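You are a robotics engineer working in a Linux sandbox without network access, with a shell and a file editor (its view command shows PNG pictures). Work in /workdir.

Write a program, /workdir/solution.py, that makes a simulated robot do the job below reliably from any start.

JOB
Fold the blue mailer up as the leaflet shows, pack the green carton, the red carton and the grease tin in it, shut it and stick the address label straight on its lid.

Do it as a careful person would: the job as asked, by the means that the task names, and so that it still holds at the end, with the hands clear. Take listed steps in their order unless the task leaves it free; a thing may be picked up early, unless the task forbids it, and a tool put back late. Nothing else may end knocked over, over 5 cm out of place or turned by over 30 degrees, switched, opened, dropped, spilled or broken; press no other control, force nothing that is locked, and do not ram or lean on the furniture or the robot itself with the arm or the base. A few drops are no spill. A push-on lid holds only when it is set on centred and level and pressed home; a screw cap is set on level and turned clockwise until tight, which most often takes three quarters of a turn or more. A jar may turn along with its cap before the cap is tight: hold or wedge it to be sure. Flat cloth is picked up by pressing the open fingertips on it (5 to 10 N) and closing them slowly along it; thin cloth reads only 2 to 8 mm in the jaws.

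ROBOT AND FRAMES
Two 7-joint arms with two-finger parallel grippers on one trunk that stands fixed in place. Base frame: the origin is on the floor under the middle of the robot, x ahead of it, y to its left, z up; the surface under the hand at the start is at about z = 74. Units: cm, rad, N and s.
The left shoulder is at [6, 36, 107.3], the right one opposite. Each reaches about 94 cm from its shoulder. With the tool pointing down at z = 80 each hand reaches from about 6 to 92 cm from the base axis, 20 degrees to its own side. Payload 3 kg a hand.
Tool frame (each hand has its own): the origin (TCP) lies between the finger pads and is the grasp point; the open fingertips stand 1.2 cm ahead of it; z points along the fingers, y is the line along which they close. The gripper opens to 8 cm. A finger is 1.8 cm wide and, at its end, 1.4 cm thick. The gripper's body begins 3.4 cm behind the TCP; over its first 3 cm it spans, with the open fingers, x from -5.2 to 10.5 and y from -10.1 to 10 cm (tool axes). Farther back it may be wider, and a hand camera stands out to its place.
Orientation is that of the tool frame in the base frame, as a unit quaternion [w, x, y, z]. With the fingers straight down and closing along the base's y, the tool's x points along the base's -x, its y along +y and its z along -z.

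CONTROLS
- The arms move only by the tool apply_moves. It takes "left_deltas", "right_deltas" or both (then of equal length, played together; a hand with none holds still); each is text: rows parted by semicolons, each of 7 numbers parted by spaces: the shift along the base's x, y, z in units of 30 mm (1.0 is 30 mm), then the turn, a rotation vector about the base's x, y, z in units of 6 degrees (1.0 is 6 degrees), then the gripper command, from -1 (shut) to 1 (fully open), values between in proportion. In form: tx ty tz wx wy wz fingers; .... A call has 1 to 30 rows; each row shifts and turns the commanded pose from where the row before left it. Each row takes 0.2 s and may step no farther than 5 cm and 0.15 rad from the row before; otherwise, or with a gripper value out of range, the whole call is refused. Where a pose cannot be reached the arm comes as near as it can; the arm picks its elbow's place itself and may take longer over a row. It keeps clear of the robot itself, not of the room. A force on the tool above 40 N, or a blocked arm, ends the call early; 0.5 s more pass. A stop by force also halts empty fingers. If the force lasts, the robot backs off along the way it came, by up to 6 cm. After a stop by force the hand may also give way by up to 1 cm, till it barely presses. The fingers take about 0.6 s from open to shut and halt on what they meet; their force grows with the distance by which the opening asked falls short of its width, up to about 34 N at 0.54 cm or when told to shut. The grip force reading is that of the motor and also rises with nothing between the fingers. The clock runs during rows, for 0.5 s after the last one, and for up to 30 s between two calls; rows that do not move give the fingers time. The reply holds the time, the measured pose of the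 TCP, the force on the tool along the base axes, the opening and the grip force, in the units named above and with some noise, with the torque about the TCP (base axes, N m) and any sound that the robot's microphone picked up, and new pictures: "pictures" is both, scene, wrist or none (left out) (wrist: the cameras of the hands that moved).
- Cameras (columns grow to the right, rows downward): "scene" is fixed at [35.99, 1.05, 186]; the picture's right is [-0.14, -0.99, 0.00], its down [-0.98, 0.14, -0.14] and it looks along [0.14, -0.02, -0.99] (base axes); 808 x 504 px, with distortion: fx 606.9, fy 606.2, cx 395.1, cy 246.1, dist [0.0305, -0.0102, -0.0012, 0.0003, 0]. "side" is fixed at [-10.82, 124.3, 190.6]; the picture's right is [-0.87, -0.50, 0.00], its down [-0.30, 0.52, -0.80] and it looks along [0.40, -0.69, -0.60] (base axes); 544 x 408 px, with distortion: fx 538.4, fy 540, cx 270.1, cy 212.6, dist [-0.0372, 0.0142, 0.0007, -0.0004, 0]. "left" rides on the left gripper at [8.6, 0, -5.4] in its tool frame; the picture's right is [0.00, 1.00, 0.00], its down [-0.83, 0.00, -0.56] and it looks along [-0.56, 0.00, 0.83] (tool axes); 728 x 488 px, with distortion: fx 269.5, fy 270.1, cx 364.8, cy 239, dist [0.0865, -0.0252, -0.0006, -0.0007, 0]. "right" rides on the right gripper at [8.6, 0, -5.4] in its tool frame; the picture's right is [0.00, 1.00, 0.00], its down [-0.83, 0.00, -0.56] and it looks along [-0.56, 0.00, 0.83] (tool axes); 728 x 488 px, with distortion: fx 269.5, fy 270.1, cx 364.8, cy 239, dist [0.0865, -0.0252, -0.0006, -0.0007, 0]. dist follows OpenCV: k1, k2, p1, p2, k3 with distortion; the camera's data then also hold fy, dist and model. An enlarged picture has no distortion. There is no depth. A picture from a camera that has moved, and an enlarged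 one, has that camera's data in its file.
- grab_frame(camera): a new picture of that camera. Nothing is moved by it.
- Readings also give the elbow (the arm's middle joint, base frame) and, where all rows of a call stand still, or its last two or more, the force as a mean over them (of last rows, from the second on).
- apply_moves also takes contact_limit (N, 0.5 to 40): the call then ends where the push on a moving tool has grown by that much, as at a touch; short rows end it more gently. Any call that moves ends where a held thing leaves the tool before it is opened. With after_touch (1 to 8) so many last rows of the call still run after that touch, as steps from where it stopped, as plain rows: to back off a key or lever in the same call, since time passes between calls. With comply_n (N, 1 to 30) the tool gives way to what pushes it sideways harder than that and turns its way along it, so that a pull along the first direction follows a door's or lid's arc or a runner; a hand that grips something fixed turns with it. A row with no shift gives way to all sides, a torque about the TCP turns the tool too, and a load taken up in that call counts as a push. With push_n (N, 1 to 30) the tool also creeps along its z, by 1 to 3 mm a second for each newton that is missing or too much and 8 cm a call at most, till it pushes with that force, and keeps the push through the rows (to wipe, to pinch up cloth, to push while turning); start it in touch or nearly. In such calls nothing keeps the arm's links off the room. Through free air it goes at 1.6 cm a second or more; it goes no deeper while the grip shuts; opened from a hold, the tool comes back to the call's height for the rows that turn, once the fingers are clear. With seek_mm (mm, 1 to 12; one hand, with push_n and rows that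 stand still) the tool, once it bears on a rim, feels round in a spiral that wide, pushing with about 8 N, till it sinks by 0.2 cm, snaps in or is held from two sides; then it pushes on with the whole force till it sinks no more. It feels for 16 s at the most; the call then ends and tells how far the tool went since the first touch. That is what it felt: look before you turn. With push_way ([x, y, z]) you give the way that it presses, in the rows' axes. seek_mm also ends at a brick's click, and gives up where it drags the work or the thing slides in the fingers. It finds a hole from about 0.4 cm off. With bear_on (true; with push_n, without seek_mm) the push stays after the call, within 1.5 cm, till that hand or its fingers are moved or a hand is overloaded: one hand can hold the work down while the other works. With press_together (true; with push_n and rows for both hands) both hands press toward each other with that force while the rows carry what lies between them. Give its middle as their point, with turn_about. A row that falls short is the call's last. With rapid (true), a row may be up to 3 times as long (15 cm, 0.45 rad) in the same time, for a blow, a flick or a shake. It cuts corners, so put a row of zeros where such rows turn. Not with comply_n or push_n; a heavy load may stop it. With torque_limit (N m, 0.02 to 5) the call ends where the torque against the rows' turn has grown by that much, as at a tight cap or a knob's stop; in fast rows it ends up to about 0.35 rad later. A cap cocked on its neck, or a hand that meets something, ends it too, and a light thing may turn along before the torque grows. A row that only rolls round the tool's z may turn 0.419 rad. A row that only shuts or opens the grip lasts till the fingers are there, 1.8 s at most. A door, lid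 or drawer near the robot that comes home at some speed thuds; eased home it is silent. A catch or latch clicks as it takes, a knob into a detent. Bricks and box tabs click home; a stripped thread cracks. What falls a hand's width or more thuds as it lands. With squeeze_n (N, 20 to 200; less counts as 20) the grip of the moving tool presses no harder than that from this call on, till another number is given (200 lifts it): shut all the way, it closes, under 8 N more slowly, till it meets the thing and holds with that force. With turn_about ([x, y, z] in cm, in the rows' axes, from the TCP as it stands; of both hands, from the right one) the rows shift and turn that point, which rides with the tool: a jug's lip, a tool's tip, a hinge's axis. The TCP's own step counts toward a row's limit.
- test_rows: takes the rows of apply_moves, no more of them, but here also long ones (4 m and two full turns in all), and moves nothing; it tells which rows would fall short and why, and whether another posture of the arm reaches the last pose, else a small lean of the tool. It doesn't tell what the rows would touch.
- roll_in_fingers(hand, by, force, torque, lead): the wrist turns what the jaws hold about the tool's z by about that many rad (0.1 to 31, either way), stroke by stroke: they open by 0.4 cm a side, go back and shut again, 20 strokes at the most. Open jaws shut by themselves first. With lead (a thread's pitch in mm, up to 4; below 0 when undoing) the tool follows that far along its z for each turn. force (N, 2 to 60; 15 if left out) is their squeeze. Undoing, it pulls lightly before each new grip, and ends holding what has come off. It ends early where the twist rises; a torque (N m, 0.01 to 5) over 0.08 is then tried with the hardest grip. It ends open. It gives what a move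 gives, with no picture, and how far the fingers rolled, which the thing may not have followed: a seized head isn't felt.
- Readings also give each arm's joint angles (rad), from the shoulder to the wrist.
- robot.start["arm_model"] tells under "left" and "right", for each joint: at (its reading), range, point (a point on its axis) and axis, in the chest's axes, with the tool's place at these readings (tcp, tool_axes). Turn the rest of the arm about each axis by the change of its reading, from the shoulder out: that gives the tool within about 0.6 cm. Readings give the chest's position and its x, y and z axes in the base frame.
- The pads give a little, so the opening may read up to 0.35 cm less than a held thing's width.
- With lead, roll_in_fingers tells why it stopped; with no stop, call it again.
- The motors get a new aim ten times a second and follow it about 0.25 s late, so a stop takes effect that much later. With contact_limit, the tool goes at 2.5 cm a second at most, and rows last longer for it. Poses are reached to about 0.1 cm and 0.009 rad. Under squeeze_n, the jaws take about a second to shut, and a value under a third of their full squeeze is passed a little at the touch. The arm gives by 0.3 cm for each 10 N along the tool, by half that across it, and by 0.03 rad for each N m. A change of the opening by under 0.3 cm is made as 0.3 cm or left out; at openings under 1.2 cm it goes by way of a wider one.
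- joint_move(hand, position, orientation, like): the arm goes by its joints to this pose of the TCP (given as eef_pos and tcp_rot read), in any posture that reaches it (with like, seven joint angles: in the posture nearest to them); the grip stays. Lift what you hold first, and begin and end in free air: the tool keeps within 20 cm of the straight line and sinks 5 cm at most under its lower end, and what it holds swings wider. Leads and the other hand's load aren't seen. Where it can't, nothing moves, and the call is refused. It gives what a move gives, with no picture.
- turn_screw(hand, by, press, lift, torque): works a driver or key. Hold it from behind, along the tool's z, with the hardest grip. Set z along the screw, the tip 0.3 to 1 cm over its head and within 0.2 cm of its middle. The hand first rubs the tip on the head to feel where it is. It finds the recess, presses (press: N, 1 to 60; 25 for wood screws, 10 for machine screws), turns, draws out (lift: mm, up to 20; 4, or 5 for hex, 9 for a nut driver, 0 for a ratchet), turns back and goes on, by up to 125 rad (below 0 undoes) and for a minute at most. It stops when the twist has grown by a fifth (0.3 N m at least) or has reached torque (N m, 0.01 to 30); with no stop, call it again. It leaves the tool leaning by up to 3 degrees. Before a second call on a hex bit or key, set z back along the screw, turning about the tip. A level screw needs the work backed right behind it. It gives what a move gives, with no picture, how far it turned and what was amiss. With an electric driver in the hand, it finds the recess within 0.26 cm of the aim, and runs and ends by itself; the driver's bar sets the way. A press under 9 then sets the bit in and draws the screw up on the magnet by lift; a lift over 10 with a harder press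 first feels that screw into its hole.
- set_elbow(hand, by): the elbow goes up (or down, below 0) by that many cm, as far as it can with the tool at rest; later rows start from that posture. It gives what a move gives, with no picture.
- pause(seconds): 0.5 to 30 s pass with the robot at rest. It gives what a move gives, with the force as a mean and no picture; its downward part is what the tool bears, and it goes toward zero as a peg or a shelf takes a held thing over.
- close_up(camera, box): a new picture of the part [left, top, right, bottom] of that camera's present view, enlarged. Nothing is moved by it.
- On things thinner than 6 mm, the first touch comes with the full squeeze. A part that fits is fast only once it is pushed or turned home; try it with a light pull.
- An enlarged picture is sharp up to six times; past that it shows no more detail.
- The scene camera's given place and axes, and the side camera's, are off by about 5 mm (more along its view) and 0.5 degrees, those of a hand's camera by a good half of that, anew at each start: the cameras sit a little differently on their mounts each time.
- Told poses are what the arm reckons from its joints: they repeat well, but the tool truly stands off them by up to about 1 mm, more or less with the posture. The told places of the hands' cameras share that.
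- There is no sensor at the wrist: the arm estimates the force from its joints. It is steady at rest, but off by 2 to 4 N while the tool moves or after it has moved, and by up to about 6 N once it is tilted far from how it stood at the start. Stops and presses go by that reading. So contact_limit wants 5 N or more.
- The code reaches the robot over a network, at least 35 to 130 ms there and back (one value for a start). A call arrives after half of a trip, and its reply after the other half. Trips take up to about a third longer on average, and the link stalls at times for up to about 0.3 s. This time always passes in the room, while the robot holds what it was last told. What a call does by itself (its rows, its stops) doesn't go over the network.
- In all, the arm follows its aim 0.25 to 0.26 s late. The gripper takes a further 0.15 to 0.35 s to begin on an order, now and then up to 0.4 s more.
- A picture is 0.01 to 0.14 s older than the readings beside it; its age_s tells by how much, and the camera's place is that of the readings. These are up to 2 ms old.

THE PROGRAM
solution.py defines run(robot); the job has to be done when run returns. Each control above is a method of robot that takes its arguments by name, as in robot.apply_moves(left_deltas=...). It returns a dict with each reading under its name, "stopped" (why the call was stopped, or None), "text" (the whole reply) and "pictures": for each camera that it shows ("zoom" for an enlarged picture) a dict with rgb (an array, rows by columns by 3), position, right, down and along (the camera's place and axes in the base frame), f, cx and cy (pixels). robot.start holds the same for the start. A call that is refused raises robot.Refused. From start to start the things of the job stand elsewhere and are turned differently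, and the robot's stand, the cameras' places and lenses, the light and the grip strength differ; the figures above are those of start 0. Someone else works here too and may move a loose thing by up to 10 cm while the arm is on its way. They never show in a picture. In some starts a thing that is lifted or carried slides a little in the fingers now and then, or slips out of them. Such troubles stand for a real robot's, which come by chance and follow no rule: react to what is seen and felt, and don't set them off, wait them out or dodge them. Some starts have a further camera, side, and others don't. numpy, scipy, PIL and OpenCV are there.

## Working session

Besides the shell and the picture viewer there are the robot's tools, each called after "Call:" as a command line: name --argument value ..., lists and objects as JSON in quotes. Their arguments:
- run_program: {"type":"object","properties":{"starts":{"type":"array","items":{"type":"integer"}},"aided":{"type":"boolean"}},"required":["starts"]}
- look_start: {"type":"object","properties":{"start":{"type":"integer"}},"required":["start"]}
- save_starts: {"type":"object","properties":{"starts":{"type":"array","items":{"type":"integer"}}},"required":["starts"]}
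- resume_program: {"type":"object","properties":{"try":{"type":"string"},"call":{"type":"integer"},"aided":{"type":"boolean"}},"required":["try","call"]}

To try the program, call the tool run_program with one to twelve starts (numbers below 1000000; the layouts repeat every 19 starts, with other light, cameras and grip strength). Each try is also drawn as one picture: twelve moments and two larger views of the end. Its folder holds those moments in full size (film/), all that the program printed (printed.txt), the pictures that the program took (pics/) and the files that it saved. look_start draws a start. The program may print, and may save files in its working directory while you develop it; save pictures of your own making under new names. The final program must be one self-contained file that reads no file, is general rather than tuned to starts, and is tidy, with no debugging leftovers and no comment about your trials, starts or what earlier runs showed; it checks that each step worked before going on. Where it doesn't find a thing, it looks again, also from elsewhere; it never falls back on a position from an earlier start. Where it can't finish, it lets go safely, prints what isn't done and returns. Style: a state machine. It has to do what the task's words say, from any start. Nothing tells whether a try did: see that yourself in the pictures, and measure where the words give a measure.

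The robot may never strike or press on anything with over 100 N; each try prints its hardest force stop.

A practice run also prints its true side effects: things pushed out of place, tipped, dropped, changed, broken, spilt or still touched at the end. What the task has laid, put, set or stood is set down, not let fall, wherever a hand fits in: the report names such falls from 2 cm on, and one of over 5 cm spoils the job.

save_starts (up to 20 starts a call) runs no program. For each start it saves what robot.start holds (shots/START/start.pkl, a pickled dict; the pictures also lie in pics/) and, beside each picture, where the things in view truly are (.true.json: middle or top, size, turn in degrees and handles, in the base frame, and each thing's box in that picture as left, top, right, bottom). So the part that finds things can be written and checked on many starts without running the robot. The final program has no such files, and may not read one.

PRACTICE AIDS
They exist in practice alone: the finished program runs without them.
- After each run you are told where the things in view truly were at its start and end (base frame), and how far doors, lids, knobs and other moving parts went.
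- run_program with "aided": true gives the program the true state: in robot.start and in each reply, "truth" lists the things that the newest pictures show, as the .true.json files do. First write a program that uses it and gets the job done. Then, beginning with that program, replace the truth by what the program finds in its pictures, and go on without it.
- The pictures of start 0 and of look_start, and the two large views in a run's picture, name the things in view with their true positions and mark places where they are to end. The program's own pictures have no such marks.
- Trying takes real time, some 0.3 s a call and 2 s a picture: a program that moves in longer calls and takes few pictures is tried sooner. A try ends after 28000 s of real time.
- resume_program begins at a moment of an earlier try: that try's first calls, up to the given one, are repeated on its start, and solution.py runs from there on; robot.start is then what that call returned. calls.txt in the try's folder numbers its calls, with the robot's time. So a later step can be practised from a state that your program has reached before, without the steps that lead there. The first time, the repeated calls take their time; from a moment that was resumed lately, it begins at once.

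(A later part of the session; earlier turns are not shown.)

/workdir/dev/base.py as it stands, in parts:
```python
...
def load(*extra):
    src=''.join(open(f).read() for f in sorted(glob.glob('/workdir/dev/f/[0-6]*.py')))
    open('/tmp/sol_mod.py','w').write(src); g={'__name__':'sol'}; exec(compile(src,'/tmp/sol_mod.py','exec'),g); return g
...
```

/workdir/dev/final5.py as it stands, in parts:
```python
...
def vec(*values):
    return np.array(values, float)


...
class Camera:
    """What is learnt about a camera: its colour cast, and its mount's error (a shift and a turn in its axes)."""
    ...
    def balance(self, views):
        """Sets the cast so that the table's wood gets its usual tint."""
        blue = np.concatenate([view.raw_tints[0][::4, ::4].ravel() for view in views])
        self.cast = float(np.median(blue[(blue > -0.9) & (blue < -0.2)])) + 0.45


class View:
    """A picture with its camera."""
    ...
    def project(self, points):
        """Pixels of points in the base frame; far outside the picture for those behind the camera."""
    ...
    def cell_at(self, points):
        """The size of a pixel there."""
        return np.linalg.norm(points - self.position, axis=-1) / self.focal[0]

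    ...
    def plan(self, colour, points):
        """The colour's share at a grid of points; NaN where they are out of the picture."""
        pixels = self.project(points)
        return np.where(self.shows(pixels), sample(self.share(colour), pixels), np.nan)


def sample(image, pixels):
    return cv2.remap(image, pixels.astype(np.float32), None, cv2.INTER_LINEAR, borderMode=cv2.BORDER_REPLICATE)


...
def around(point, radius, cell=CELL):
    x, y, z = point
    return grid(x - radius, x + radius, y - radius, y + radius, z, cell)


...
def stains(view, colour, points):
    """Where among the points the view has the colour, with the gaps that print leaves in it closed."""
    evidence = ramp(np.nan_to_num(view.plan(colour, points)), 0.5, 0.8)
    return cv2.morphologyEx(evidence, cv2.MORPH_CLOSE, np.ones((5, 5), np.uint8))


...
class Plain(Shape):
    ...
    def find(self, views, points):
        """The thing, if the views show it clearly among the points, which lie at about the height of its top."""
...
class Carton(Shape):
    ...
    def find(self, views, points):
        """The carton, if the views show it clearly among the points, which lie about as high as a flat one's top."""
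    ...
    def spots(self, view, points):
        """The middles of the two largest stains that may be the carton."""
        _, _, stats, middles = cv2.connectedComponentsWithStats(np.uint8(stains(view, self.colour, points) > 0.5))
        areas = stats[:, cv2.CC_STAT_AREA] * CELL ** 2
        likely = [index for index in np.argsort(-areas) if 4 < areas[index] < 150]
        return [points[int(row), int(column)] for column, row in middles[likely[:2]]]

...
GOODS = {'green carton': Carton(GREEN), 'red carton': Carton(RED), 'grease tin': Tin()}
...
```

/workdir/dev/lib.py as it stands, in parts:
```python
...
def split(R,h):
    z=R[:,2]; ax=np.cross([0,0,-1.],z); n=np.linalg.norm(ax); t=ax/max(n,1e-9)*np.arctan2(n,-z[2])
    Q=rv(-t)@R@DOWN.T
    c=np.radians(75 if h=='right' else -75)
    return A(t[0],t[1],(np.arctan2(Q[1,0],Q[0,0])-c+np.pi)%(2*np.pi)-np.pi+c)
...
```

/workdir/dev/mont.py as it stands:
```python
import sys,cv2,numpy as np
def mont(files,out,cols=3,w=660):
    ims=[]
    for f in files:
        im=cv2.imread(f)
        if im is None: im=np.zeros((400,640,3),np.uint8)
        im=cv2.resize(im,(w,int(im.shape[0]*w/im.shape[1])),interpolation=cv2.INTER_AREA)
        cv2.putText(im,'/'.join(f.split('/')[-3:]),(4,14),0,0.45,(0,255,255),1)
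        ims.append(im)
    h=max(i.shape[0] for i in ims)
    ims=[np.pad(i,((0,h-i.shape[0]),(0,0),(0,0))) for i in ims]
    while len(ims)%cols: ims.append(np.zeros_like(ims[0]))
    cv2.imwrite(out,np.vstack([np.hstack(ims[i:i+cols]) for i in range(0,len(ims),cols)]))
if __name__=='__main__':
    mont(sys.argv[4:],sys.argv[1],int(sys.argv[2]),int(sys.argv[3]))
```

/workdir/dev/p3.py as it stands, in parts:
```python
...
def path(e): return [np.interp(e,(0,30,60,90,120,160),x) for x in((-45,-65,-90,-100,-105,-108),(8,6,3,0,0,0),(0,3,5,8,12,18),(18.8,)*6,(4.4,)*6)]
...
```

```bash
cd /workdir; cat dev/f/30_sight.py
```

```text
# ---------------------------------------------------------------- pictures

CELL = 0.25         # of the plans in which small things are sought


def ramp(values, low, high):
    return np.clip((values - low) / (high - low), 0, 1)


# For each colour: how much a pixel has of it (1 surely, 0 surely not, between for greys), told from
# its blue tint, its green tint and its lightness; and the channel mix that drops across its edges.
Colour = namedtuple('Colour', 'share mix')
BLUE = Colour(lambda blue, green, light: ramp(blue - 2 * np.maximum(green - 0.2, 0), -0.4, 0.7), (-1, 0, 1))
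GREEN = Colour(lambda blue, green, light: ramp(green, 0.05, 0.35) * ramp(blue - 1.2 * green, 0.6, 0.3), (-1, 1, 0))
RED = Colour(lambda blue, green, light: ramp(-green, 0.08, 0.3), (1, -1, 0))
WHITE = Colour(lambda blue, green, light: ramp(light, -0.5, 0.1) * ramp(np.abs(blue), 0.4, 0.2), (0, 0, 1))
GREY = Colour(lambda blue, green, light: ramp(light, -1.0, -0.5) * ramp(np.abs(blue), 0.35, 0.2)
              * ramp(np.abs(green), 0.15, 0.08), (0, 0, 1))
WOOD = Colour(lambda blue, green, light: ramp(-blue, 0.15, 0.3) * ramp(np.abs(green), 0.25, 0.15), (1, 0, -1))


class Camera:
    """What is learnt about a camera: its colour cast, and its mount's error (a shift and a turn in its axes)."""

    def __init__(self):
        self.cast, self.mount = 0.0, np.zeros(6)

    def balance(self, views):
        """Sets the cast so that the table's wood gets its usual tint."""
        blue = np.concatenate([view.raw_tints[0][::4, ::4].ravel() for view in views])
        self.cast = float(np.median(blue[(blue > -0.9) & (blue < -0.2)])) + 0.45


class View:
    """A picture with its camera."""

    def __init__(self, picture, camera):
        self.camera, self.rgb = camera, picture['rgb'].astype(np.float32)
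        self.told_position = vec(*picture['position'])
        self.told_axes = np.array([picture['right'], picture['down'], picture['along']], float)
        self.focal = vec(picture['f'], picture.get('fy', picture['f']))
        self.centre = vec(picture['cx'], picture['cy'])
        self.dist = vec(*picture['dist']) if picture.get('dist') is not None else np.zeros(5)
        self.size = vec(*self.rgb.shape[1::-1])
        self.shares = {}

    @property
    def position(self):
        return self.told_position + self.camera.mount[:3] @ self.told_axes

    def project(self, points):
        """Pixels of points in the base frame; far outside the picture for those behind the camera."""
        seen = (np.asarray(points, float) - self.position) @ (rot(self.camera.mount[3:]) @ self.told_axes).T
        flat = seen[..., :2] / np.maximum(seen[..., 2:], 1e-3)
        x, y = flat[..., 0], flat[..., 1]
        k1, k2, p1, p2, k3 = self.dist
        r2 = x * x + y * y
        gain = 1 + r2 * (k1 + r2 * (k2 + r2 * k3))
        bent = np.stack([x * gain + 2 * p1 * x * y + p2 * (r2 + 2 * x * x),
                         y * gain + p1 * (r2 + 2 * y * y) + 2 * p2 * x * y], -1)
        return np.where(r2[..., None] < 2.9, self.centre + self.focal * bent, -1e4)

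    def cell_at(self, points):
        """The size of a pixel there."""
        return np.linalg.norm(points - self.position, axis=-1) / self.focal[0]

    def shows(self, pixels, margin=0):
        return ((pixels >= margin) & (pixels <= self.size - 1 - margin)).all(-1)

    @cached_property
    def raw_tints(self):
        red, green, blue = cv2.split(np.log(cv2.GaussianBlur(self.rgb, (0, 0), 0.6) + 8))
        return blue - red, green - (red + blue) / 2, green - np.percentile(green[::8, ::8], 60)

    @property
    def tints(self):
        blue, green, light = self.raw_tints
        return blue - self.camera.cast, green, light

    def share(self, colour):
        if colour not in self.shares:
            self.shares[colour] = colour.share(*self.tints).astype(np.float32)
        return self.shares[colour]

    def plan(self, colour, points):
        """The colour's share at a grid of points; NaN where they are out of the picture."""
        pixels = self.project(points)
        return np.where(self.shows(pixels), sample(self.share(colour), pixels), np.nan)


def sample(image, pixels):
    return cv2.remap(image, pixels.astype(np.float32), None, cv2.INTER_LINEAR, borderMode=cv2.BORDER_REPLICATE)


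def grid(x0, x1, y0, y1, z, cell):
    """Points on a level plane: x grows along the rows, y down the columns."""
    x, y = np.meshgrid(np.arange(x0, x1, cell), np.arange(y0, y1, cell))
    return np.stack([x, y, np.full_like(x, z)], -1)


def around(point, radius, cell=CELL):
    x, y, z = point
    return grid(x - radius, x + radius, y - radius, y + radius, z, cell)


def cast(points, eye, z):
    """The x and y at which points fall on a level plane when seen from the eye."""
    return eye[:2] + (points - eye)[:, :2] * (z - eye[2]) / (points - eye)[:, 2:]


# ---------------------------------------------------------------- fitting shapes to pictures

def unit(vectors):
    return vectors / np.linalg.norm(vectors, axis=-1, keepdims=True)


class Shape:
    """The flat convex plates of a thing that have one colour, with samples along their edges.

    A placing of it is each plate's turn and shift into the base frame. Plates of no thickness
    show their upper face only. creases gives a plate's parent and a point and a way of their hinge.
    """

    def __init__(self, colour, outlines, thickness=0.0, creases=(), spacing=0.5):
        self.colour, self.thickness = colour, thickness
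        self.borders = np.tile(vec(0, 0, -1), (len(outlines), max(map(len, outlines)), 1))
        rows = []
        for index, outline in enumerate(outlines):
            if cv2.contourArea(np.float32(outline), True) < 0:
                outline = outline[::-1]
            for edge, (start, end) in enumerate(zip(outline, np.roll(outline, -1, 0))):
                way, count = unit(end - start), max(int(np.linalg.norm(end - start) / spacing), 1)
                self.borders[index, edge] = way[1], -way[0], way[0] * start[1] - way[1] * start[0]
                rows += [(*(start + (end - start) * (i + 0.5) / count), *way, index, index, 0) for i in range(count)]
        rows = np.array(rows)
        self.rim = [rows[rows[:, 4] == index, :2] for index in range(len(outlines))]
        if creases:                                             # on a blank, edges between plates are not cut
            beyond = rows[:, :2] + 0.1 * rows[:, [3, 2]] * (1, -1)
            rows = rows[~self.within(beyond[None]).any(0)]
        hinges = [(*(point + along * way), *way, index, parent, side)
                  for index, parent, point, way, half in creases
                  for along in np.arange(0.3 - half, half, spacing) for side in (1, -1)]
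        rows = np.vstack([rows] + hinges)
        self.points = np.c_[rows[:, :2], np.full(len(rows), thickness / 2)]
        self.ways = np.c_[rows[:, 2:4], np.zeros(len(rows))]
        self.plate, self.parent, self.side = rows[:, 4:].astype(int).T

    def within(self, spots):
        return (spots @ self.borders[..., :2].transpose(0, 2, 1) + self.borders[:, None, :, 2] <= 0).all(-1)

    def first_hit(self, placing, eye, points):
        """The plate that the ray to each point meets first, or -1."""
        R, t = placing
        start = (eye - t)[:, None] @ R - rise(self.thickness / 2)
        ways = (points - eye) @ R
        share = -start[..., 2] / (ways[..., 2] + 1e-9)
        hit = self.within(start[..., :2] + share[..., None] * ways[..., :2]) & (share > 0)
        if not self.thickness:
            hit &= start[..., 2] > 0
        return np.where(hit.any(0), np.where(hit, share, np.inf).argmin(0), -1)

    def edges(self, placing, view):
        """The samples at which the colour must end in this view: plate, place on it, pixel, way out, cm a pixel."""
        R, t = (part[self.plate] for part in placing)
        middle, way = np.einsum('nij,nj->ni', R, self.points) + t, np.einsum('nij,nj->ni', R, self.ways)
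        toward, cell, cut = unit(view.position - middle), view.cell_at(middle), self.side == 0
        face = np.sign((toward * R[..., 2]).sum(1))
        out = unit(np.cross(way, toward)) * np.where(cut, face, self.side)[:, None]
        points = middle + self.thickness * np.where(cut[:, None], R[..., 2] * face[:, None] / 2, 0.6 * out)
        margin = (self.thickness * np.where(cut, 0.5, 0.9) + 2 * cell)[:, None]
        outer, inner, shallow, deep = (self.first_hit(placing, view.position, points + shift * out) for shift in (
            margin, -margin, -0.9 * self.thickness, -margin - 3 * cell[:, None]))
        in_sight = ((inner == self.plate) | (inner == self.parent)) & (cut | ((shallow == inner) & (deep == inner)))
        bare_core = cut & (self.thickness * (np.cross(way, R[..., 2]) * toward).sum(1) > 1.2 * cell)
        pixels = view.project(points)
        used = in_sight & ((outer < 0) | bare_core) & view.shows(pixels, 4)
        along = unit(view.project(points[used] + 0.05 * way[used]) - pixels[used] + 1e-9)
        normals = along[:, ::-1] * (1, -1)
        step = ((view.project(points[used] + 0.05 * out[used]) - pixels[used]) * normals).sum(1)
        return (self.plate[used], np.einsum('nji,nj->ni', R[used], (points - t)[used]), pixels[used],
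                normals * np.sign(step)[:, None], 0.05 / np.maximum(np.abs(step), 1e-3))

    def outlines(self, placing, eye):
        """The rims, in the base frame, of the plates that can be seen from there."""
        return [np.c_[rim, np.full(len(rim), self.thickness / 2)] @ R.T + t
                for rim, R, t in zip(self.rim, *placing) if self.thickness or (eye - t) @ R[:, 2] > 0]


def find_edges(view, colour, pixels, normals, reach):
    """Along each normal, within reach pixels: how far off the colour ends, and how clearly (0 to 1)."""
    step = np.maximum(reach / 16, 1)
    offsets = np.arange(-19, 20) * step[:, None]
    lines = pixels[:, None] + offsets[..., None] * normals[:, None]
    aside = (normals[:, ::-1] * (1, -1))[:, None]
    share, level = (sum(sample(image, lines + shift * aside) for shift in (-2, -1, 0, 1, 2)) / 5
                    for image in (view.share(colour), view.rgb ** 2))
    inside, outside = (share[:, 1:-5] + share[:, 2:-4]) / 2, (share[:, 4:-2] + share[:, 5:-1]) / 2
    distance = np.abs(offsets[:, 3:-3]) / reach[:, None]
    drop = (inside - outside) * (inside > 0.7) * (distance <= 1) * view.shows(lines[:, 3:-3], 2)
    rows, best = np.arange(len(pixels)), (drop * (1 - 0.5 * distance)).argmax(1)
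    near = best[:, None] + np.arange(1, 5)
    fall = np.maximum(-np.diff(level @ colour.mix, axis=1)[rows[:, None], near], 0) ** 2 + 1e-6
    return ((fall * (near - 18.5)).sum(1) / fall.sum(1)) * step, ramp(drop[rows, best], 0.2, 0.7)


class Fit(namedtuple('Fit', 'x found sought clearest')):
    """The fitted values; how many edge samples were found of those sought, and how many in the best view."""

    def merit(self):
        return self.found - 0.25 * self.sought


def fit(shape, place, x, spread, views, reaches):
    """Adjusts the values x, which place turns into a placing, till the shape's edges lie on those in the views."""
    x = prior = vec(*x)
    spread = vec(*spread)
    for reach in reaches:
        placing = place(x)
        seen = [(view, *shape.edges(placing, view)) for view in views]
        seen = [part for part in seen if len(part[1])]
        if not seen:
            return Fit(x, 0, 0, 0)

        def across(values):
            R, t = place(values)
            return np.concatenate([
                (view.project(np.einsum('nij,nj->ni', R[plate], points) + t[plate]) * normals).sum(1)
                for view, plate, points, _, normals, _ in seen])

        gaps, clear = np.hstack([find_edges(view, shape.colour, pixels, normals, np.maximum(reach / cell, 3))
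                                 for view, _, _, pixels, normals, cell in seen])
        cell = np.concatenate([part[5] for part in seen])
        noise = np.hypot(0.4, 0.1 / cell)
        slopes = (np.stack([across(x + 0.01 * step) for step in np.eye(len(x))], 1) - across(x)[:, None]) / 0.01
        change = np.zeros(len(x))
        for scale in (1, 0.6, 0.4, 0.3, 0.3):
            miss = (gaps - slopes @ change) / np.maximum(scale * reach / cell, 1.3 * noise)
            weights = clear / (1 + miss ** 2) ** 2 / (8 * noise ** 2)
            change = np.linalg.solve(slopes.T * weights @ slopes + np.diag(spread ** -2),
                                     slopes.T * weights @ gaps + (prior - x) / spread ** 2)
        x = x + change
    place(x)
    found = (clear > 0.2) & (np.abs(gaps - slopes @ change) < 1.5 * noise)
    by_view = np.split(found, np.cumsum([len(part[1]) for part in seen]))
    return Fit(x, found.sum(), len(found), max(map(np.sum, by_view)))


def silhouette(rims, shape):
    """A mask of the outlines, which are given in pixels."""
    mask = np.zeros(shape, np.uint8)
    for rim in rims:
        cv2.fillPoly(mask, [np.round(rim * 16).astype(np.int32)], 1, shift=4)
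    return mask


def search(evidence, points, outlines_at, yaws, ring):
    """The x, y and yaw at which outlines best enclose the evidence at a grid of points, and how well (1 at best)."""
    cell, best = points[0, 1, 0] - points[0, 0, 0], (-np.inf,)
    for yaw in yaws:
        rims = outlines_at(yaw)
        half = int((np.abs(np.vstack(rims)).max() + ring) / cell) + 2
        inside = silhouette([rim / cell + half for rim in rims], (2 * half + 1,) * 2)
        border = cv2.dilate(inside, np.ones((2 * int(ring / cell) + 1,) * 2, np.uint8)) - inside
        scores = cv2.filter2D(np.float32(evidence), -1, inside / inside.sum() - 1.5 * border / border.sum(),
                              borderType=cv2.BORDER_REPLICATE)
        best = max(best, (scores.max(), *points.reshape(-1, 3)[scores.argmax(), :2], yaw))
    return best[1:], best[0]


def cover(shape, placing, views, least=0.6):
    """How much more than that least share of its colour the shape's silhouette covers, in about square cm."""
    total = 0.0
    for view in views:
        rims = [view.project(rim) for rim in shape.outlines(placing, view.position)]
        share = view.share(shape.colour)
        mask = silhouette([rim for rim in rims if rim.min() > -4e3], share.shape)
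        total += (cv2.mean(share, mask)[0] - least) * cv2.countNonZero(mask) * view.cell_at(placing[1][0]) ** 2
    return total
```

```bash
cd /workdir; cat dev/f/34_eyes.py; sed -n 150,200p runs/145_start100/calls.txt | cut -c1-150; ls runs/145_start100/pics | grep png | tail -60 | tr '\n' ' '
```

```text
# ---------------------------------------------------------------- finding the things

FLAT = dict.fromkeys(PANELS, 0.0)
OVERHEAD = rise(1e4)
TABLE_GRID = grid(10, 106, -62, 66, TABLE, 0.5)
MOUNT_SPREAD = (0.5, 0.5, 0.8, 0.5, 0.5, 0.5) + (0.25, 0.25, 0.4, 0.3, 0.3, 0.3) * 2
LOOKOUT = {'left': [Pose(vec(66, 20, 102), tool(0), None)], 'right': [Pose(vec(66, -20, 102), tool(0), None)]}
LABEL_OUT = 3.6                                 # from the TCP to the middle of a label that is held as planned
SPRUNG_TOGETHER = {'floor': 'back', 'left top': 'left inner', 'right top': 'right inner'}

Pinched = namedtuple('Pinched', 'lean aside out droop')     # a held label: its turn, its middle's offset, its bend


def merged(views, colour, points):
    """The most of the colour that any of the views has at each point."""
    return np.nan_to_num(np.fmax.reduce([view.plan(colour, points) for view in views]))


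def shadow(frame, folds, eye):
    """The mailer's outlines as they fall on the table when seen from the eye."""
    return [cast(rim, eye, TABLE) for rim in MAILER.outlines(mailer_placing(frame, folds), eye)]


def search_mailer(evidence, points, near, folds, eye):
    def outlines_at(yaw):
        return [rim - (near.x, near.y) for rim in shadow(Frame(near.x, near.y, yaw), folds, eye)]

    return Frame(*search(evidence, points, outlines_at, near.yaw + np.arange(-48, 49, 4), 1.5)[0])


class Sighting(namedtuple('Sighting', 'frame folds fit')):
    def share(self):
        return self.fit.found / max(self.fit.sought, 100)


def fit_mailer(views, frame, folds, free):
    def read(x):
        return Frame(*x[:3]), dict(zip(PANELS, x[3:]))

    spread = [1, 1, 3] + [12 if name in free else 0.01 if name == 'floor' else 2 for name in PANELS]
    result = fit(MAILER, lambda x: mailer_placing(*read(x)), [frame.x, frame.y, frame.yaw, *map(folds.get, PANELS)],
                 spread, views, (1.2, 0.7, 0.4, 0.25, 0.2))
    frame, fitted = read(result.x)
    return Sighting(frame, dict(folds, **{name: fitted[name] for name in free}), result)


def scan_folds(views, frame, folds, free):
    """Tries each free fold through its range, for the angles at which the mailer best covers the blue."""
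    for name in free:
        names = name, SPRUNG_TOGETHER.get(name, name)
        trials = [folds] + [dict(folds, **dict.fromkeys(names, angle)) for angle in np.arange(0.0, 101, 10)]
        folds = max(trials, key=lambda trial: cover(MAILER, mailer_placing(frame, trial), views))
    return folds


def sight_mailer(views, frame, guesses, free):
    """Starts from each guess at the folds, and tries other places and folds while these fit better."""
    def best_of(starts, *known):
        sightings = [*known] + [fit_mailer(views, *start, free) for start in starts]
        return max(sightings, key=lambda sighting: sighting.fit.merit() + 4 * (sighting is sightings[0]))

    best = best_of((frame, folds) for folds in guesses)
    points = around(frame.origin, 48, 0.5)
    evidence = np.nan_to_num(views[0].plan(BLUE, points), nan=0.4)
    for _ in range(4):
        starts = [(search_mailer(evidence, points, best.frame, folds, views[0].position), folds) for folds in guesses]
        starts = [start for start in starts if start[0].offset_from(best.frame) > 1.2]
        scanned = scan_folds(views, best.frame, best.folds, free)
        if best.frame.offset_from(frame) > 1 or any(abs(scanned[name] - best.folds[name]) > 8 for name in free):
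            starts.append((best.frame, scanned))
        before, best = best, best_of(starts, best)
        if best is before:
            break
    return best


def table_edge(views):
    """The x at which the wood begins."""
    points = grid(12, 56, -36, 36, TABLE, 0.2)
    wood = np.array([view.plan(WOOD, points) for view in views])
    steps = np.nansum(wood[..., 4:] - wood[..., :-4], axis=(0, 1))
    return points[0, 2 + steps.argmax(), 0]


def rear_and_board(views, mailer, edge):
    """The x of the leaflet's foot and the order board's frame, from where no view has bare wood."""
    x, y = TABLE_GRID[..., 0], TABLE_GRID[..., 1]
    blank = silhouette([(rim - TABLE_GRID[0, 0, :2]) / 0.5 for rim in shadow(mailer, FLAT, OVERHEAD)], x.shape)
    taken = np.uint8((merged(views, WOOD, TABLE_GRID) < 0.5) & (blank == 0) & (x > edge))
    taken = cv2.morphologyEx(taken, cv2.MORPH_OPEN, np.ones((5, 5), np.uint8))
    rear = x[(taken > 0) & (x > edge + 35) & (y > -15) & (y < 18)].min(initial=x.max())
    board, score = search(taken * (x < rear), TABLE_GRID, lambda yaw: [turned(BOARD, yaw)], range(0, 180, 4), 1.5)
    if score < 0.4:
        raise Trouble('the order board is not seen')
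    return rear, Frame(*board)


class Eyes:
    """Takes the pictures and finds the things in them."""

    def __init__(self, arms):
        self.arms = arms
        self.cameras = {name: Camera() for name in ('scene',) + HANDS}
        self.overhead = self.table = None

    def view(self, name):
        return View(self.arms.call('grab_frame', camera=name)['pictures'][name], self.cameras[name])

    def close_view(self, point, radius):
        """An enlarged picture from the scene camera round that point."""
        half = vec(1.3, 1) * self.overhead.focal[0] * radius / np.linalg.norm(point - self.overhead.position)
        middle = np.clip(self.overhead.project(point), half, self.overhead.size - half)
        box = np.clip([*(middle - half), *(middle + half)], 0, np.tile(self.overhead.size, 2)).astype(int)
        reply = self.arms.call('close_up', camera='scene', box=box.tolist())
        return View(reply['pictures']['zoom'], self.cameras['scene'])

    def views_of(self, point, radius, hands=HANDS):
        return [self.close_view(point, radius)] + [self.view(hand) for hand in hands]

    def tour(self):
        """Whole pictures from all cameras with the hands parked, and from the hands at their lookouts."""
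        self.arms.park()
        views = [self.view(name) for name in self.cameras]
        self.arms.move(LOOKOUT, **FAST)
        views += [self.view(hand) for hand in HANDS]
        self.arms.park()
        return views

    def survey(self):
        """Finds the flat blank and the bench; the blank also shows how the cameras sit on their mounts."""
        def place(x):
            for camera, mount in zip(self.cameras.values(), x[3:].reshape(-1, 6)):
                camera.mount = mount
            return mailer_placing(Frame(*x[:3]), FLAT)

        views = self.tour()
        self.overhead = views[0]
        for camera in self.cameras.values():
            camera.balance([view for view in views if view.camera is camera])
        rough = search_mailer(merged(views, BLUE, TABLE_GRID), TABLE_GRID, Frame(50, 0, -90), FLAT, OVERHEAD)
        result = fit(MAILER, place, [rough.x, rough.y, rough.yaw] + [0] * len(MOUNT_SPREAD), (5, 5, 10) + MOUNT_SPREAD,
                     views + [self.close_view(rough.to_base((0, 8, 0)), 27)], (2.5, 1.8, 1, 0.5, 0.3, 0.2, 0.2))
        if result.found < max(0.7 * result.sought, 500):
            raise Trouble('the flat mailer is not seen clearly')
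        mailer, edge = Frame(*result.x[:3]), table_edge(views[1:])
        rear, board = rear_and_board(views, mailer, edge)
        self.table = grid(edge - 4, rear, -62, 66, 0, CELL)
        label = LABEL.find(views, self.table + rise(TABLE + FEEDER_TOP))
        if not label:
            raise Trouble('the address label is not seen')
        return mailer, Bench(edge, rear, board, label)

    def find_mailer(self, frame, guesses, free, parked):
        """Its frame and its folds, of which only the free ones are taken from the pictures."""
        flat = min(guesses[-1]['left outer'], guesses[-1]['right outer']) < 45
        middle = frame.to_base((0, 6 if guesses[-1]['back'] < 45 else 2, 5))
        best = sight_mailer(self.views_of(middle, 27 if flat else 18), frame, guesses, free)
        if parked and best.share() < 0.6:
            best = sight_mailer(self.tour(), best.frame, guesses, free)
        if best.share() < (0.5 if parked else 0.3):
            raise Trouble('the mailer is not seen clearly')
        return best.frame, best.folds

    def find(self, shape, near, hands=HANDS):
        """The thing, if it is seen close to that point."""
        return shape.find(self.views_of(near, 14, hands), around(near, 16))

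    def find_from_above(self, shape, near):
        hand = 'left' if near[1] > -12 else 'right'
        self.arms.move({hand: [Pose(vec(np.clip(near[0] + 4, 50, 66), near[1], 103), tool(0), None)]}, **FAST)
        views = self.views_of(near, 14, [hand])
        self.arms.park()
        return shape.find(views, around(near, 16))

    def seek(self, shape, near):
        """Looks for the thing close to that point from the parks, then from above, then over the whole table."""
        return (self.find(shape, near) or self.find_from_above(shape, near)
                or shape.find(self.tour(), self.table + rise(near[2])))

    def find_held_label(self, hand, watcher, planned):
        """How the label lies in that hand, if the other one sees enough of it past its own fingers."""
        def place(x):
            lean, aside, out, droop, sag = x
            R = pose.R @ rot_y(lean)
            return (R @ rot_x(90 - droop))[None], (pose.p + R @ (aside, sag, LABEL_OUT + out))[None]

        pose, views = self.arms.pose(hand), [self.view(watcher)]
        best = max((fit(LABEL, place, (planned.lean + turn, 0, out, planned.droop, 0.3), (12, 1, 1, 4, 0.15), views,
                        (1.2, 0.7, 0.4, 0.25, 0.15)) for out in (0, 1.2) for turn in range(-36, 37, 12)), key=Fit.merit)
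        return Pinched(*best.x[:4]) if best.found > 0.35 * len(LABEL.rim[0]) else None


150 374.0 s apply_moves
151 375.2 s apply_moves
152 376.4 s apply_moves
153 377.6 s apply_moves
154 380.6 s apply_moves
155 383.0 s apply_moves
156 386.8 s apply_moves
157 389.7 s apply_moves
158 392.8 s joint_move
159 392.9 s close_up
160 393.0 s grab_frame
161 393.2 s grab_frame
162 397.4 s apply_moves
163 397.5 s close_up
164 397.6 s grab_frame
165 397.7 s grab_frame
166 402.3 s apply_moves
167 403.8 s apply_moves
168 406.2 s apply_moves
169 408.8 s apply_moves
170 409.6 s apply_moves
171 413.8 s apply_moves
172 416.6 s apply_moves
173 416.7 s close_up
174 416.8 s grab_frame
175 416.9 s grab_frame
176 417.5 s close_up
177 417.7 s grab_frame
178 417.8 s grab_frame
179 421.5 s apply_moves
180 421.6 s close_up
181 421.8 s grab_frame
182 424.8 s apply_moves
183 425.7 s apply_moves
184 425.8 s grab_frame
185 425.9 s grab_frame
186 426.0 s grab_frame
187 429.1 s apply_moves
188 429.2 s grab_frame
189 429.3 s grab_frame
190 432.3 s apply_moves
191 434.3 s apply_moves
192 435.3 s apply_moves
193 435.4 s close_up
194 435.6 s grab_frame
195 435.7 s grab_frame
196 436.6 s close_up
197 436.7 s grab_frame
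198 436.8 s grab_frame
199 440.7 s apply_moves
200 440.8 s close_up
417_scene.png 418_left.png 419_right.png 421_left.png 422_right.png 426_zoom.png 427_left.png 428_right.png 429_zoom.png 430_left.png 431_right.png 433_zoom.png 434_left.png 437_scene.png 438_left.png 439_right.png 441_left.png 442_right.png 446_zoom.png 447_left.png 448_right.png 449_zoom.png 450_left.png 451_right.png 453_zoom.png 454_left.png 457_scene.png 458_left.png 459_right.png 461_left.png 462_right.png 466_zoom.png 467_left.png 468_right.png 469_zoom.png 470_left.png 471_right.png 473_zoom.png 474_left.png 477_scene.png 478_left.png 479_right.png 481_left.png 482_right.png 486_zoom.png 487_left.png 488_right.png 489_zoom.png 490_left.png 491_right.png 493_zoom.png 494_left.png 497_scene.png 498_left.png 499_right.png 501_left.png 502_right.png 506_zoom.png 507_left.png 508_right.png 
```

```bash
cd /workdir; P=runs/145_start100/pics; python3 dev/mont.py v/m1.png 2 760 $P/176_zoom.png $P/177_left.png $P/180_zoom.png $P/181_left.png
```

```text
[ WARN:0@0.009] global loadsave.cpp:275 findDecoder imread_('runs/145_start100/pics/176_zoom.png'): can't open/read file: check file path/integrity
[ WARN:0@0.010] global loadsave.cpp:275 findDecoder imread_('runs/145_start100/pics/177_left.png'): can't open/read file: check file path/integrity
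[ WARN:0@0.011] global loadsave.cpp:275 findDecoder imread_('runs/145_start100/pics/180_zoom.png'): can't open/read file: check file path/integrity
[ WARN:0@0.013] global loadsave.cpp:275 findDecoder imread_('runs/145_start100/pics/181_left.png'): can't open/read file: check file path/integrity
```

```bash
cd /workdir; ls runs/145_start100/pics | grep png | awk -F_ '$1>=155 && $1<=230' | tr '\n' ' '
```

```text
156_right.png 165_zoom.png 166_left.png 167_right.png 190_zoom.png 191_left.png 192_right.png 194_zoom.png 195_left.png 196_right.png 205_zoom.png 206_left.png 207_right.png 208_zoom.png 209_left.png 210_right.png 212_zoom.png 213_left.png 216_scene.png 217_left.png 218_right.png 220_left.png 221_right.png 225_zoom.png 226_left.png 227_right.png 228_zoom.png 229_left.png 230_right.png 
```

```bash
cd /workdir; P=runs/145_start100/pics; python3 dev/mont.py v/m1.png 2 760 $P/208_zoom.png $P/209_left.png $P/212_zoom.png $P/213_left.png
```

```text
(no output)
```

View /workdir/v/m1.png

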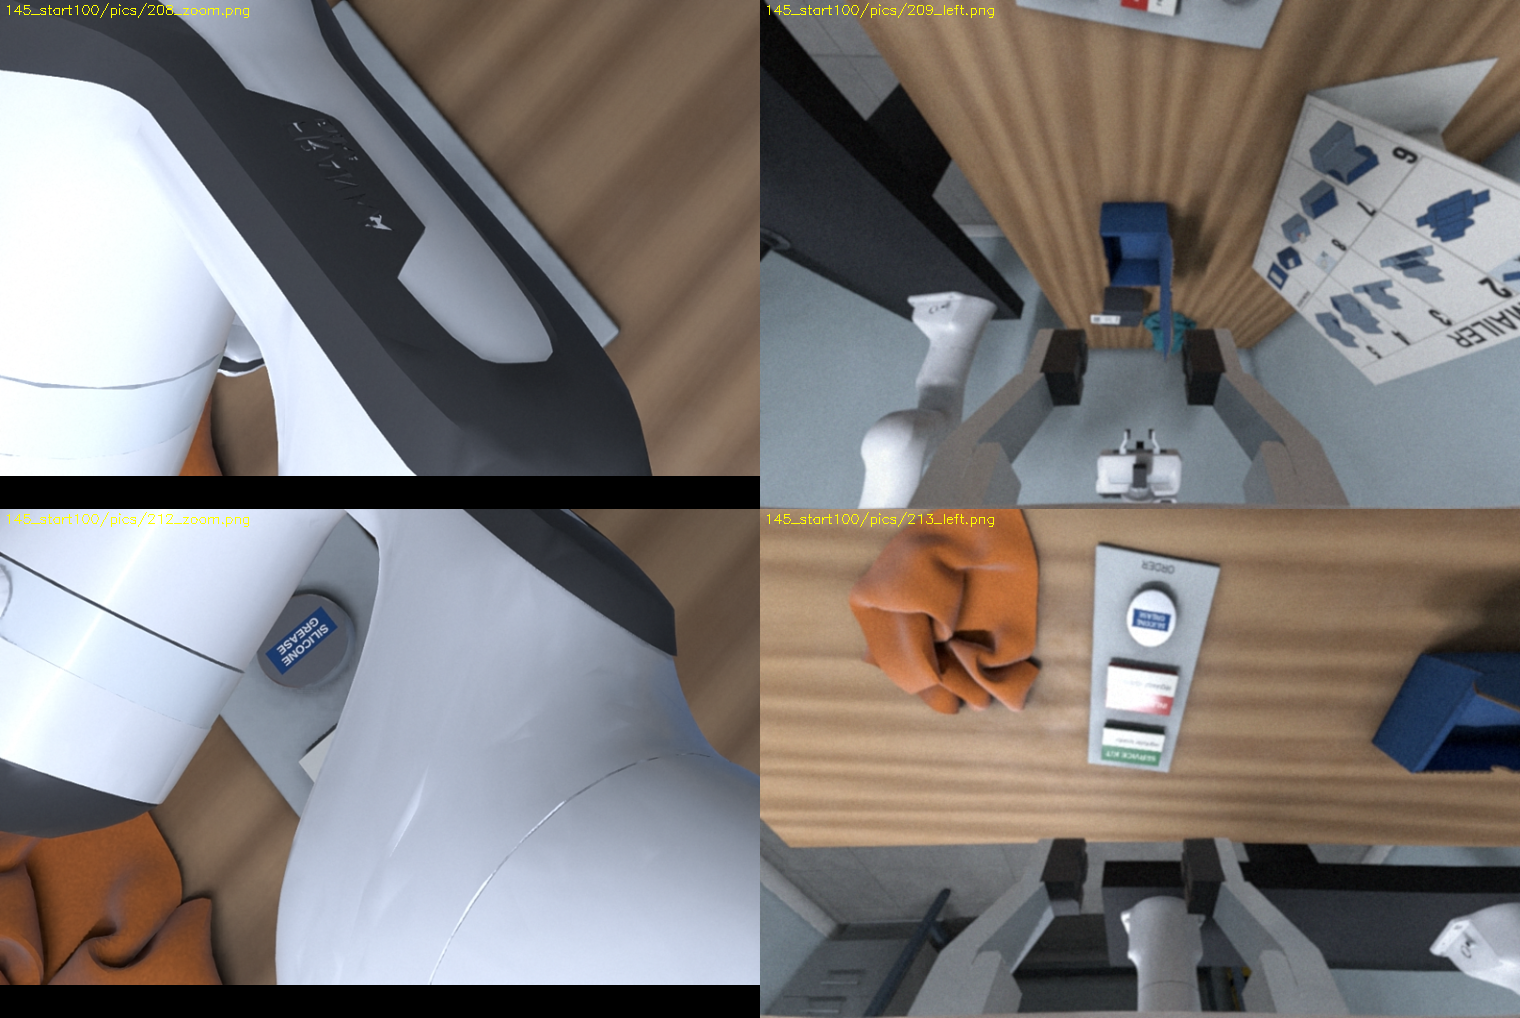

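```bash
cd /workdir; P=runs/145_start100/pics; python3 dev/mont.py v/m1.png 2 760 $P/216_scene.png $P/217_left.png $P/220_left.png $P/000_scene.png; cat $P/213_left.json; ls dev; grep -n "def pick" -A48 dev/f/60_job.py
```

```text
{"position": [72.09, 41.55, 108.41], "right": [0.0, -1.0, 0.003], "down": [-0.8259, 0.0017, 0.5639], "along": [-0.5639, -0.0025, -0.8259], "f": 269.5, "cx": 364.8, "cy": 239.0, "fy": 270.1, "dist": [0.0865, -0.0252, -0.0006, -0.0007, 0], "model": "radial", "age_s": 0.022}b.sh
base.py
benches.pkl
c1.py
c2.py
c3.py
c4.py
c5.py
c6.py
c7.py
c_lab.py
c_lab2.py
c_lab3.py
d1.py
d2.py
e1.py
e10.py
e11.py
e12.py
e13.py
e14.py
e15.py
e16.py
e17.py
e18.py
e19.py
e2.py
e20.py
e21.py
e22.py
e23.py
e24.py
e25.py
e26.py
e27.py
e28.py
e29.py
e3.py
e30.py
e31.py
e32.py
e33.py
e34.py
e35.py
e36.py
e37.py
e38.py
e39.py
e4.py
e40.py
e5.py
e6.py
e7.py
e8.py
e9.py
ed.py
ev.sh
f
f_ctx10
f_ctx11
f_ctx14a
f_ctx14b
f_ctx17
f_ctx18
fake.py
fallback1.py
final2.py
final3.py
final4.py
final5.py
flip.pkl
geo.py
geo1.py
hyp_green.pkl
hyp_red.pkl
k1.py
k10.py
k2.py
k3.py
k4.py
k5.py
k6.py
k7.py
k8.py
k9.py
kin.py
last.sh
lay.py
layouts.py
lg.sh
lh.sh
lib.py
looks.py
mk.sh
mont.py
old_30_eyes.py
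p1.py
p2.py
p3.py
p4.py
p5.py
p6.py
plan.py
res.py
set_address.pkl
set_grease.pkl
set_green.pkl
set_red.pkl
st.py
t1.py
t10.py
t11.py
t12.py
t13.py
t14.py
t15.py
t16.py
t17.py
t18.py
t19.py
t2.py
t20.py
t21.py
t22.py
t23.py
t24.py
t25.py
t26.py
t27.py
t28.py
t29.py
t3.py
t30.py
t4.py
t40.py
t41.py
t42.py
t5.py
t6.py
t7.py
t8.py
t9.py
tinset.py
vis.py
360:    def pick(self):
361-        """Finds the next of the goods and, unless it lies in the mailer, gets it ready to be taken up."""
362-        name = self.next_good()
363-        if not name:
364-            return 'wing'
365-        self.expect('lid')
366-        good = self.good = self.eyes.seek(GOODS[name], self.places[name])
367-        if good:
368-            self.places[name] = good.spot()
369-        inside = self.is_at_mailer(self.places[name])
370-        if not inside and self.move_box(self.bench.room_for(self.places[name]), 2.5):
371-            return 'pick'
372-        if good and good.stands() and self.topple(name, good, inside):
373-            return 'pick'
374-        if inside:
375-            self.tick_off(f'pack the {name}')
376-            return 'pick'
377-        if not good:
378-            raise Trouble(f'the {name} is not seen')
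379-        return 'take_up'
380-
381-    def topple(self, name, good, inside):
382-        """Lays down a carton that has fallen on its edge, by a fingertip on its top; tells if it did stand."""
383-        def on_top(thing):
384-            return tips_at((*thing.top[:2], TABLE + thing.height - 0.3), tool(180, 15 * inside), 0)
385-
386-        self.arms.move({'left': [on_top(good).shifted(-4, 0, 14)]}, **FAST)
387-        good = self.eyes.find(GOODS[name], good.spot(), ['left'])
388-        stood = bool(good and good.stands())
389-        if stood:
390-            way = rot_z(good.yaw)[:, 1]
391-            way *= np.sign(way @ (self.mailer.origin - good.top)) * (1 if inside else -1)
392-            self.arms.move({'left': [on_top(good).shifted(dz=7), on_top(good).shifted(dz=2.2)]})
393-            stood = self.arms.touch_down('left', on_top(good), 0.1, 5) > 0.01
394-            end = self.arms.aim['left'].shifted(*(0.55 * good.height * way), rows=10)
395-            self.arms.move({'left': [end, end.shifted(dz=3), end.shifted(-4, 0, 14)]})
396-        self.stand_back()
397-        return stood
398-
399-    def take_up(self):
400-        """Grips the thing that was found across its width, and lifts it."""
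401-        name = self.next_good()
402-        pose = self.hover_over(name, self.good)
403-        self.arms.move({'left': [pose.shifted(dz=6), pose.shifted(dz=3.5)]})
404-        if self.arms.touch_down('left', pose, 0.4, 10) > 0.5:               # it may lie on another one
405-            pose = pose.shifted(dz=GOOD_HEIGHT)
406-        self.arms.move({'left': [pose, pose.using(4.3, 5)]})
407-        self.arms.confirm_hold('left', name, 4.55, 5.3)
408-        self.arms.move({'left': [pose.shifted(dz=2, jaws=4.3, rows=3), pose.shifted(dz=9, jaws=4.3)]})
```

View /workdir/v/m1.png

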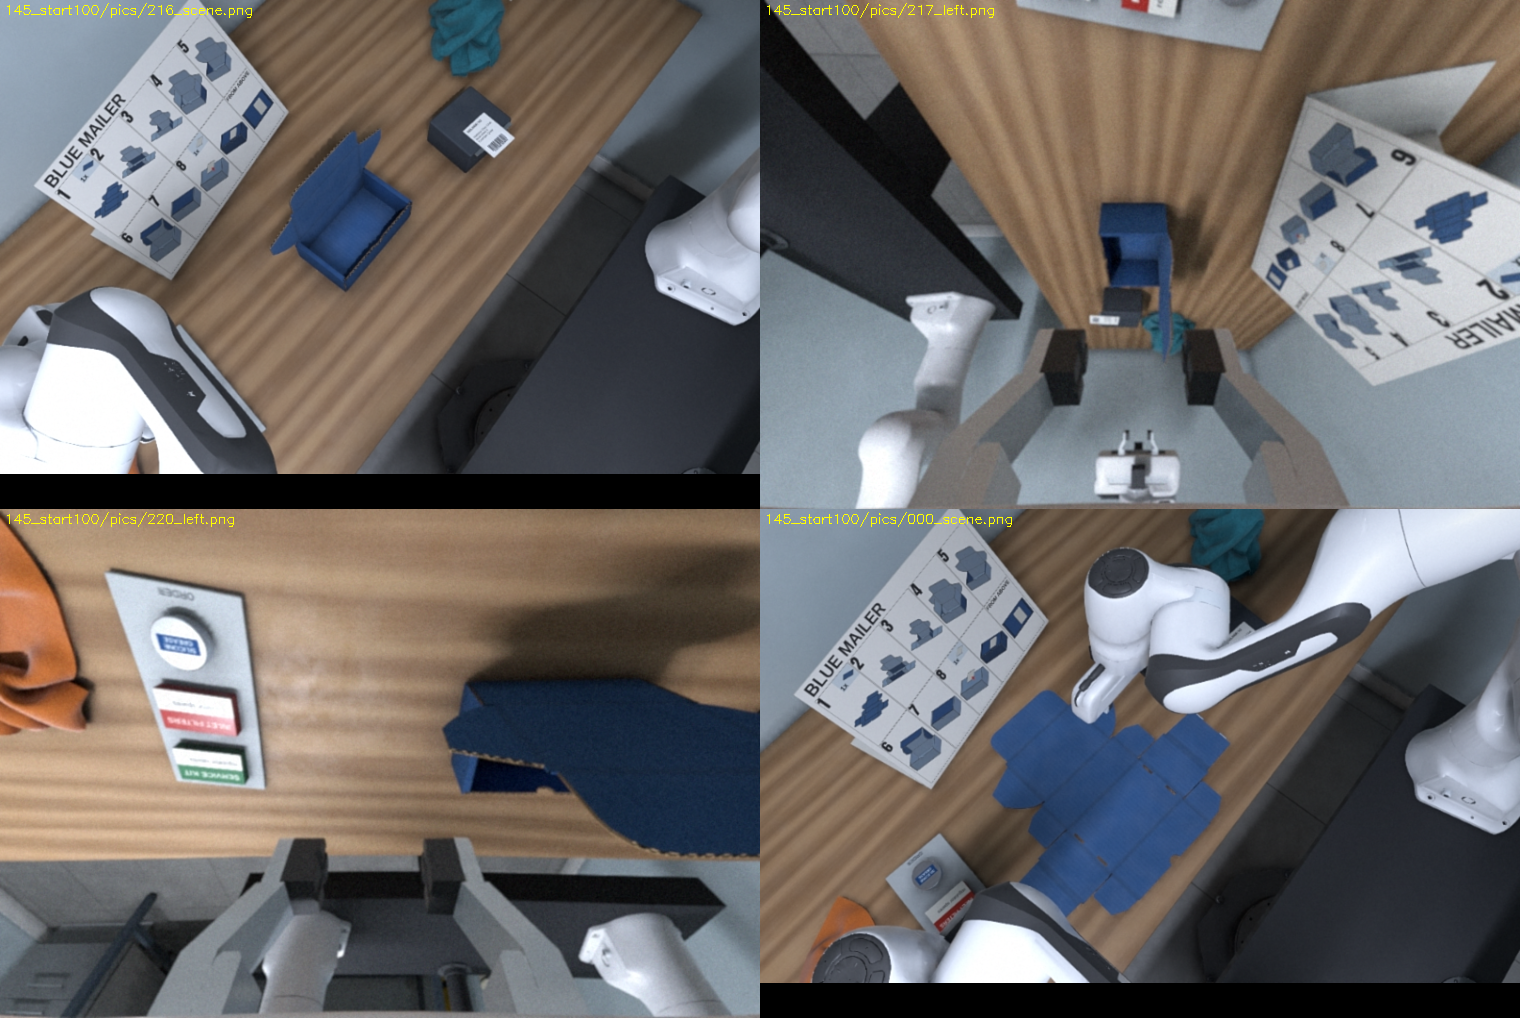

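```bash
cd /workdir; cat > dev/g1.py <<'E'
import sys, json, glob, numpy as np, cv2
sys.path.insert(0,'/workdir')
import importlib, solution as S
from PIL import Image
def pic(f):
    d=json.load(open(f+'.json')); d['rgb']=np.array(Image.open(f+'.png').convert('RGB')); return d
P='runs/145_start100/pics/'
cam={n:S.Camera() for n in ('scene','left','right')}
vs=[S.View(pic(P+f),cam[f.split('_')[1]]) for f in ('002_scene','003_left','004_right','006_left','007_right')]
for c in cam.values(): c.balance([v for v in vs if v.camera is c]); print(c.cast)
tiles=[]
for f in ('213_left','220_left'):
    v=S.View(pic(P+f),cam['left'])
    near=S.vec(51.8,42.3,S.TABLE+2.4)
    pts=S.around(near,8,0.05)
    px=v.project(pts)
    rgb=S.sample(v.rgb,px); sh=v.plan(S.GREEN,pts)
    b,g,l=[S.sample(t,px) for t in v.tints]
    tiles.append(np.hstack([rgb[...,::-1],np.dstack([np.nan_to_num(sh)*255]*3),np.dstack([np.clip(g*500+60,0,255)]*3)]))
    C=S.GOODS['green carton']; P2=S.around(near,16)
    print(f,'cell',v.cell_at(near),'spots',C.spots(v,P2), 'g max',np.percentile(g,[90,95,99]))
    st=S.stains(v,S.GREEN,P2); print((st>0.5).sum()*S.CELL**2)
    print(C.find([v],P2))
cv2.imwrite('v/m1.png',np.vstack(tiles).astype(np.uint8))
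E
python3 dev/g1.py; grep -n "PARK\b\|PARKS\|def park" -A3 dev/f/10_arms.py | head -50
```

```text
0.07882018089294435
0.05613489151000978
0.03124804496765138
213_left cell 0.14065413134143992 spots [] g max [0.05227314 0.1465606  0.23082064]
1.6875
None
220_left cell 0.1649011862837144 spots [array([50.55, 42.8 , 76.4 ])] g max [0.10766982 0.19096818 0.27788932]
12.5625
None
4:PARK = {'left': Pose(vec(58, 38, 108), tool(90, 22), None),
5-        'right': Pose(vec(58, -38, 108), tool(-90, 22), None)}
6-PARK_JOINTS = (-0.1, -0.05, -0.05, 2.12, 0.4, 1.17, -1.9)
7-MID_YAW = {'left': -75.0, 'right': 75.0}        # the middle of each wrist's range
--
161:    def park(self):
162-        """Takes the hands up beside the work, their cameras on it and their elbows high."""
163-        with suppress(OutOfReach):
164:            self.move({hand: [PARK[hand]] for hand in HANDS}, **FAST)
165-        for hand in HANDS:
166-            if np.abs(vec(*self.now[hand + '_joint angles']) - PARK_JOINTS)[[1, 3, 4, 6]].max() > 0.07:
167-                self.straighten(hand)
--
170:        x, y, z, w = Rotation.from_matrix(PARK[hand].R).as_quat()
171:        self.call('joint_move', hand=hand, position=PARK[hand].p.tolist(), orientation=[w, x, y, z],
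172-                  like=list(PARK_JOINTS))
173-        self.settle([hand])
174-
```

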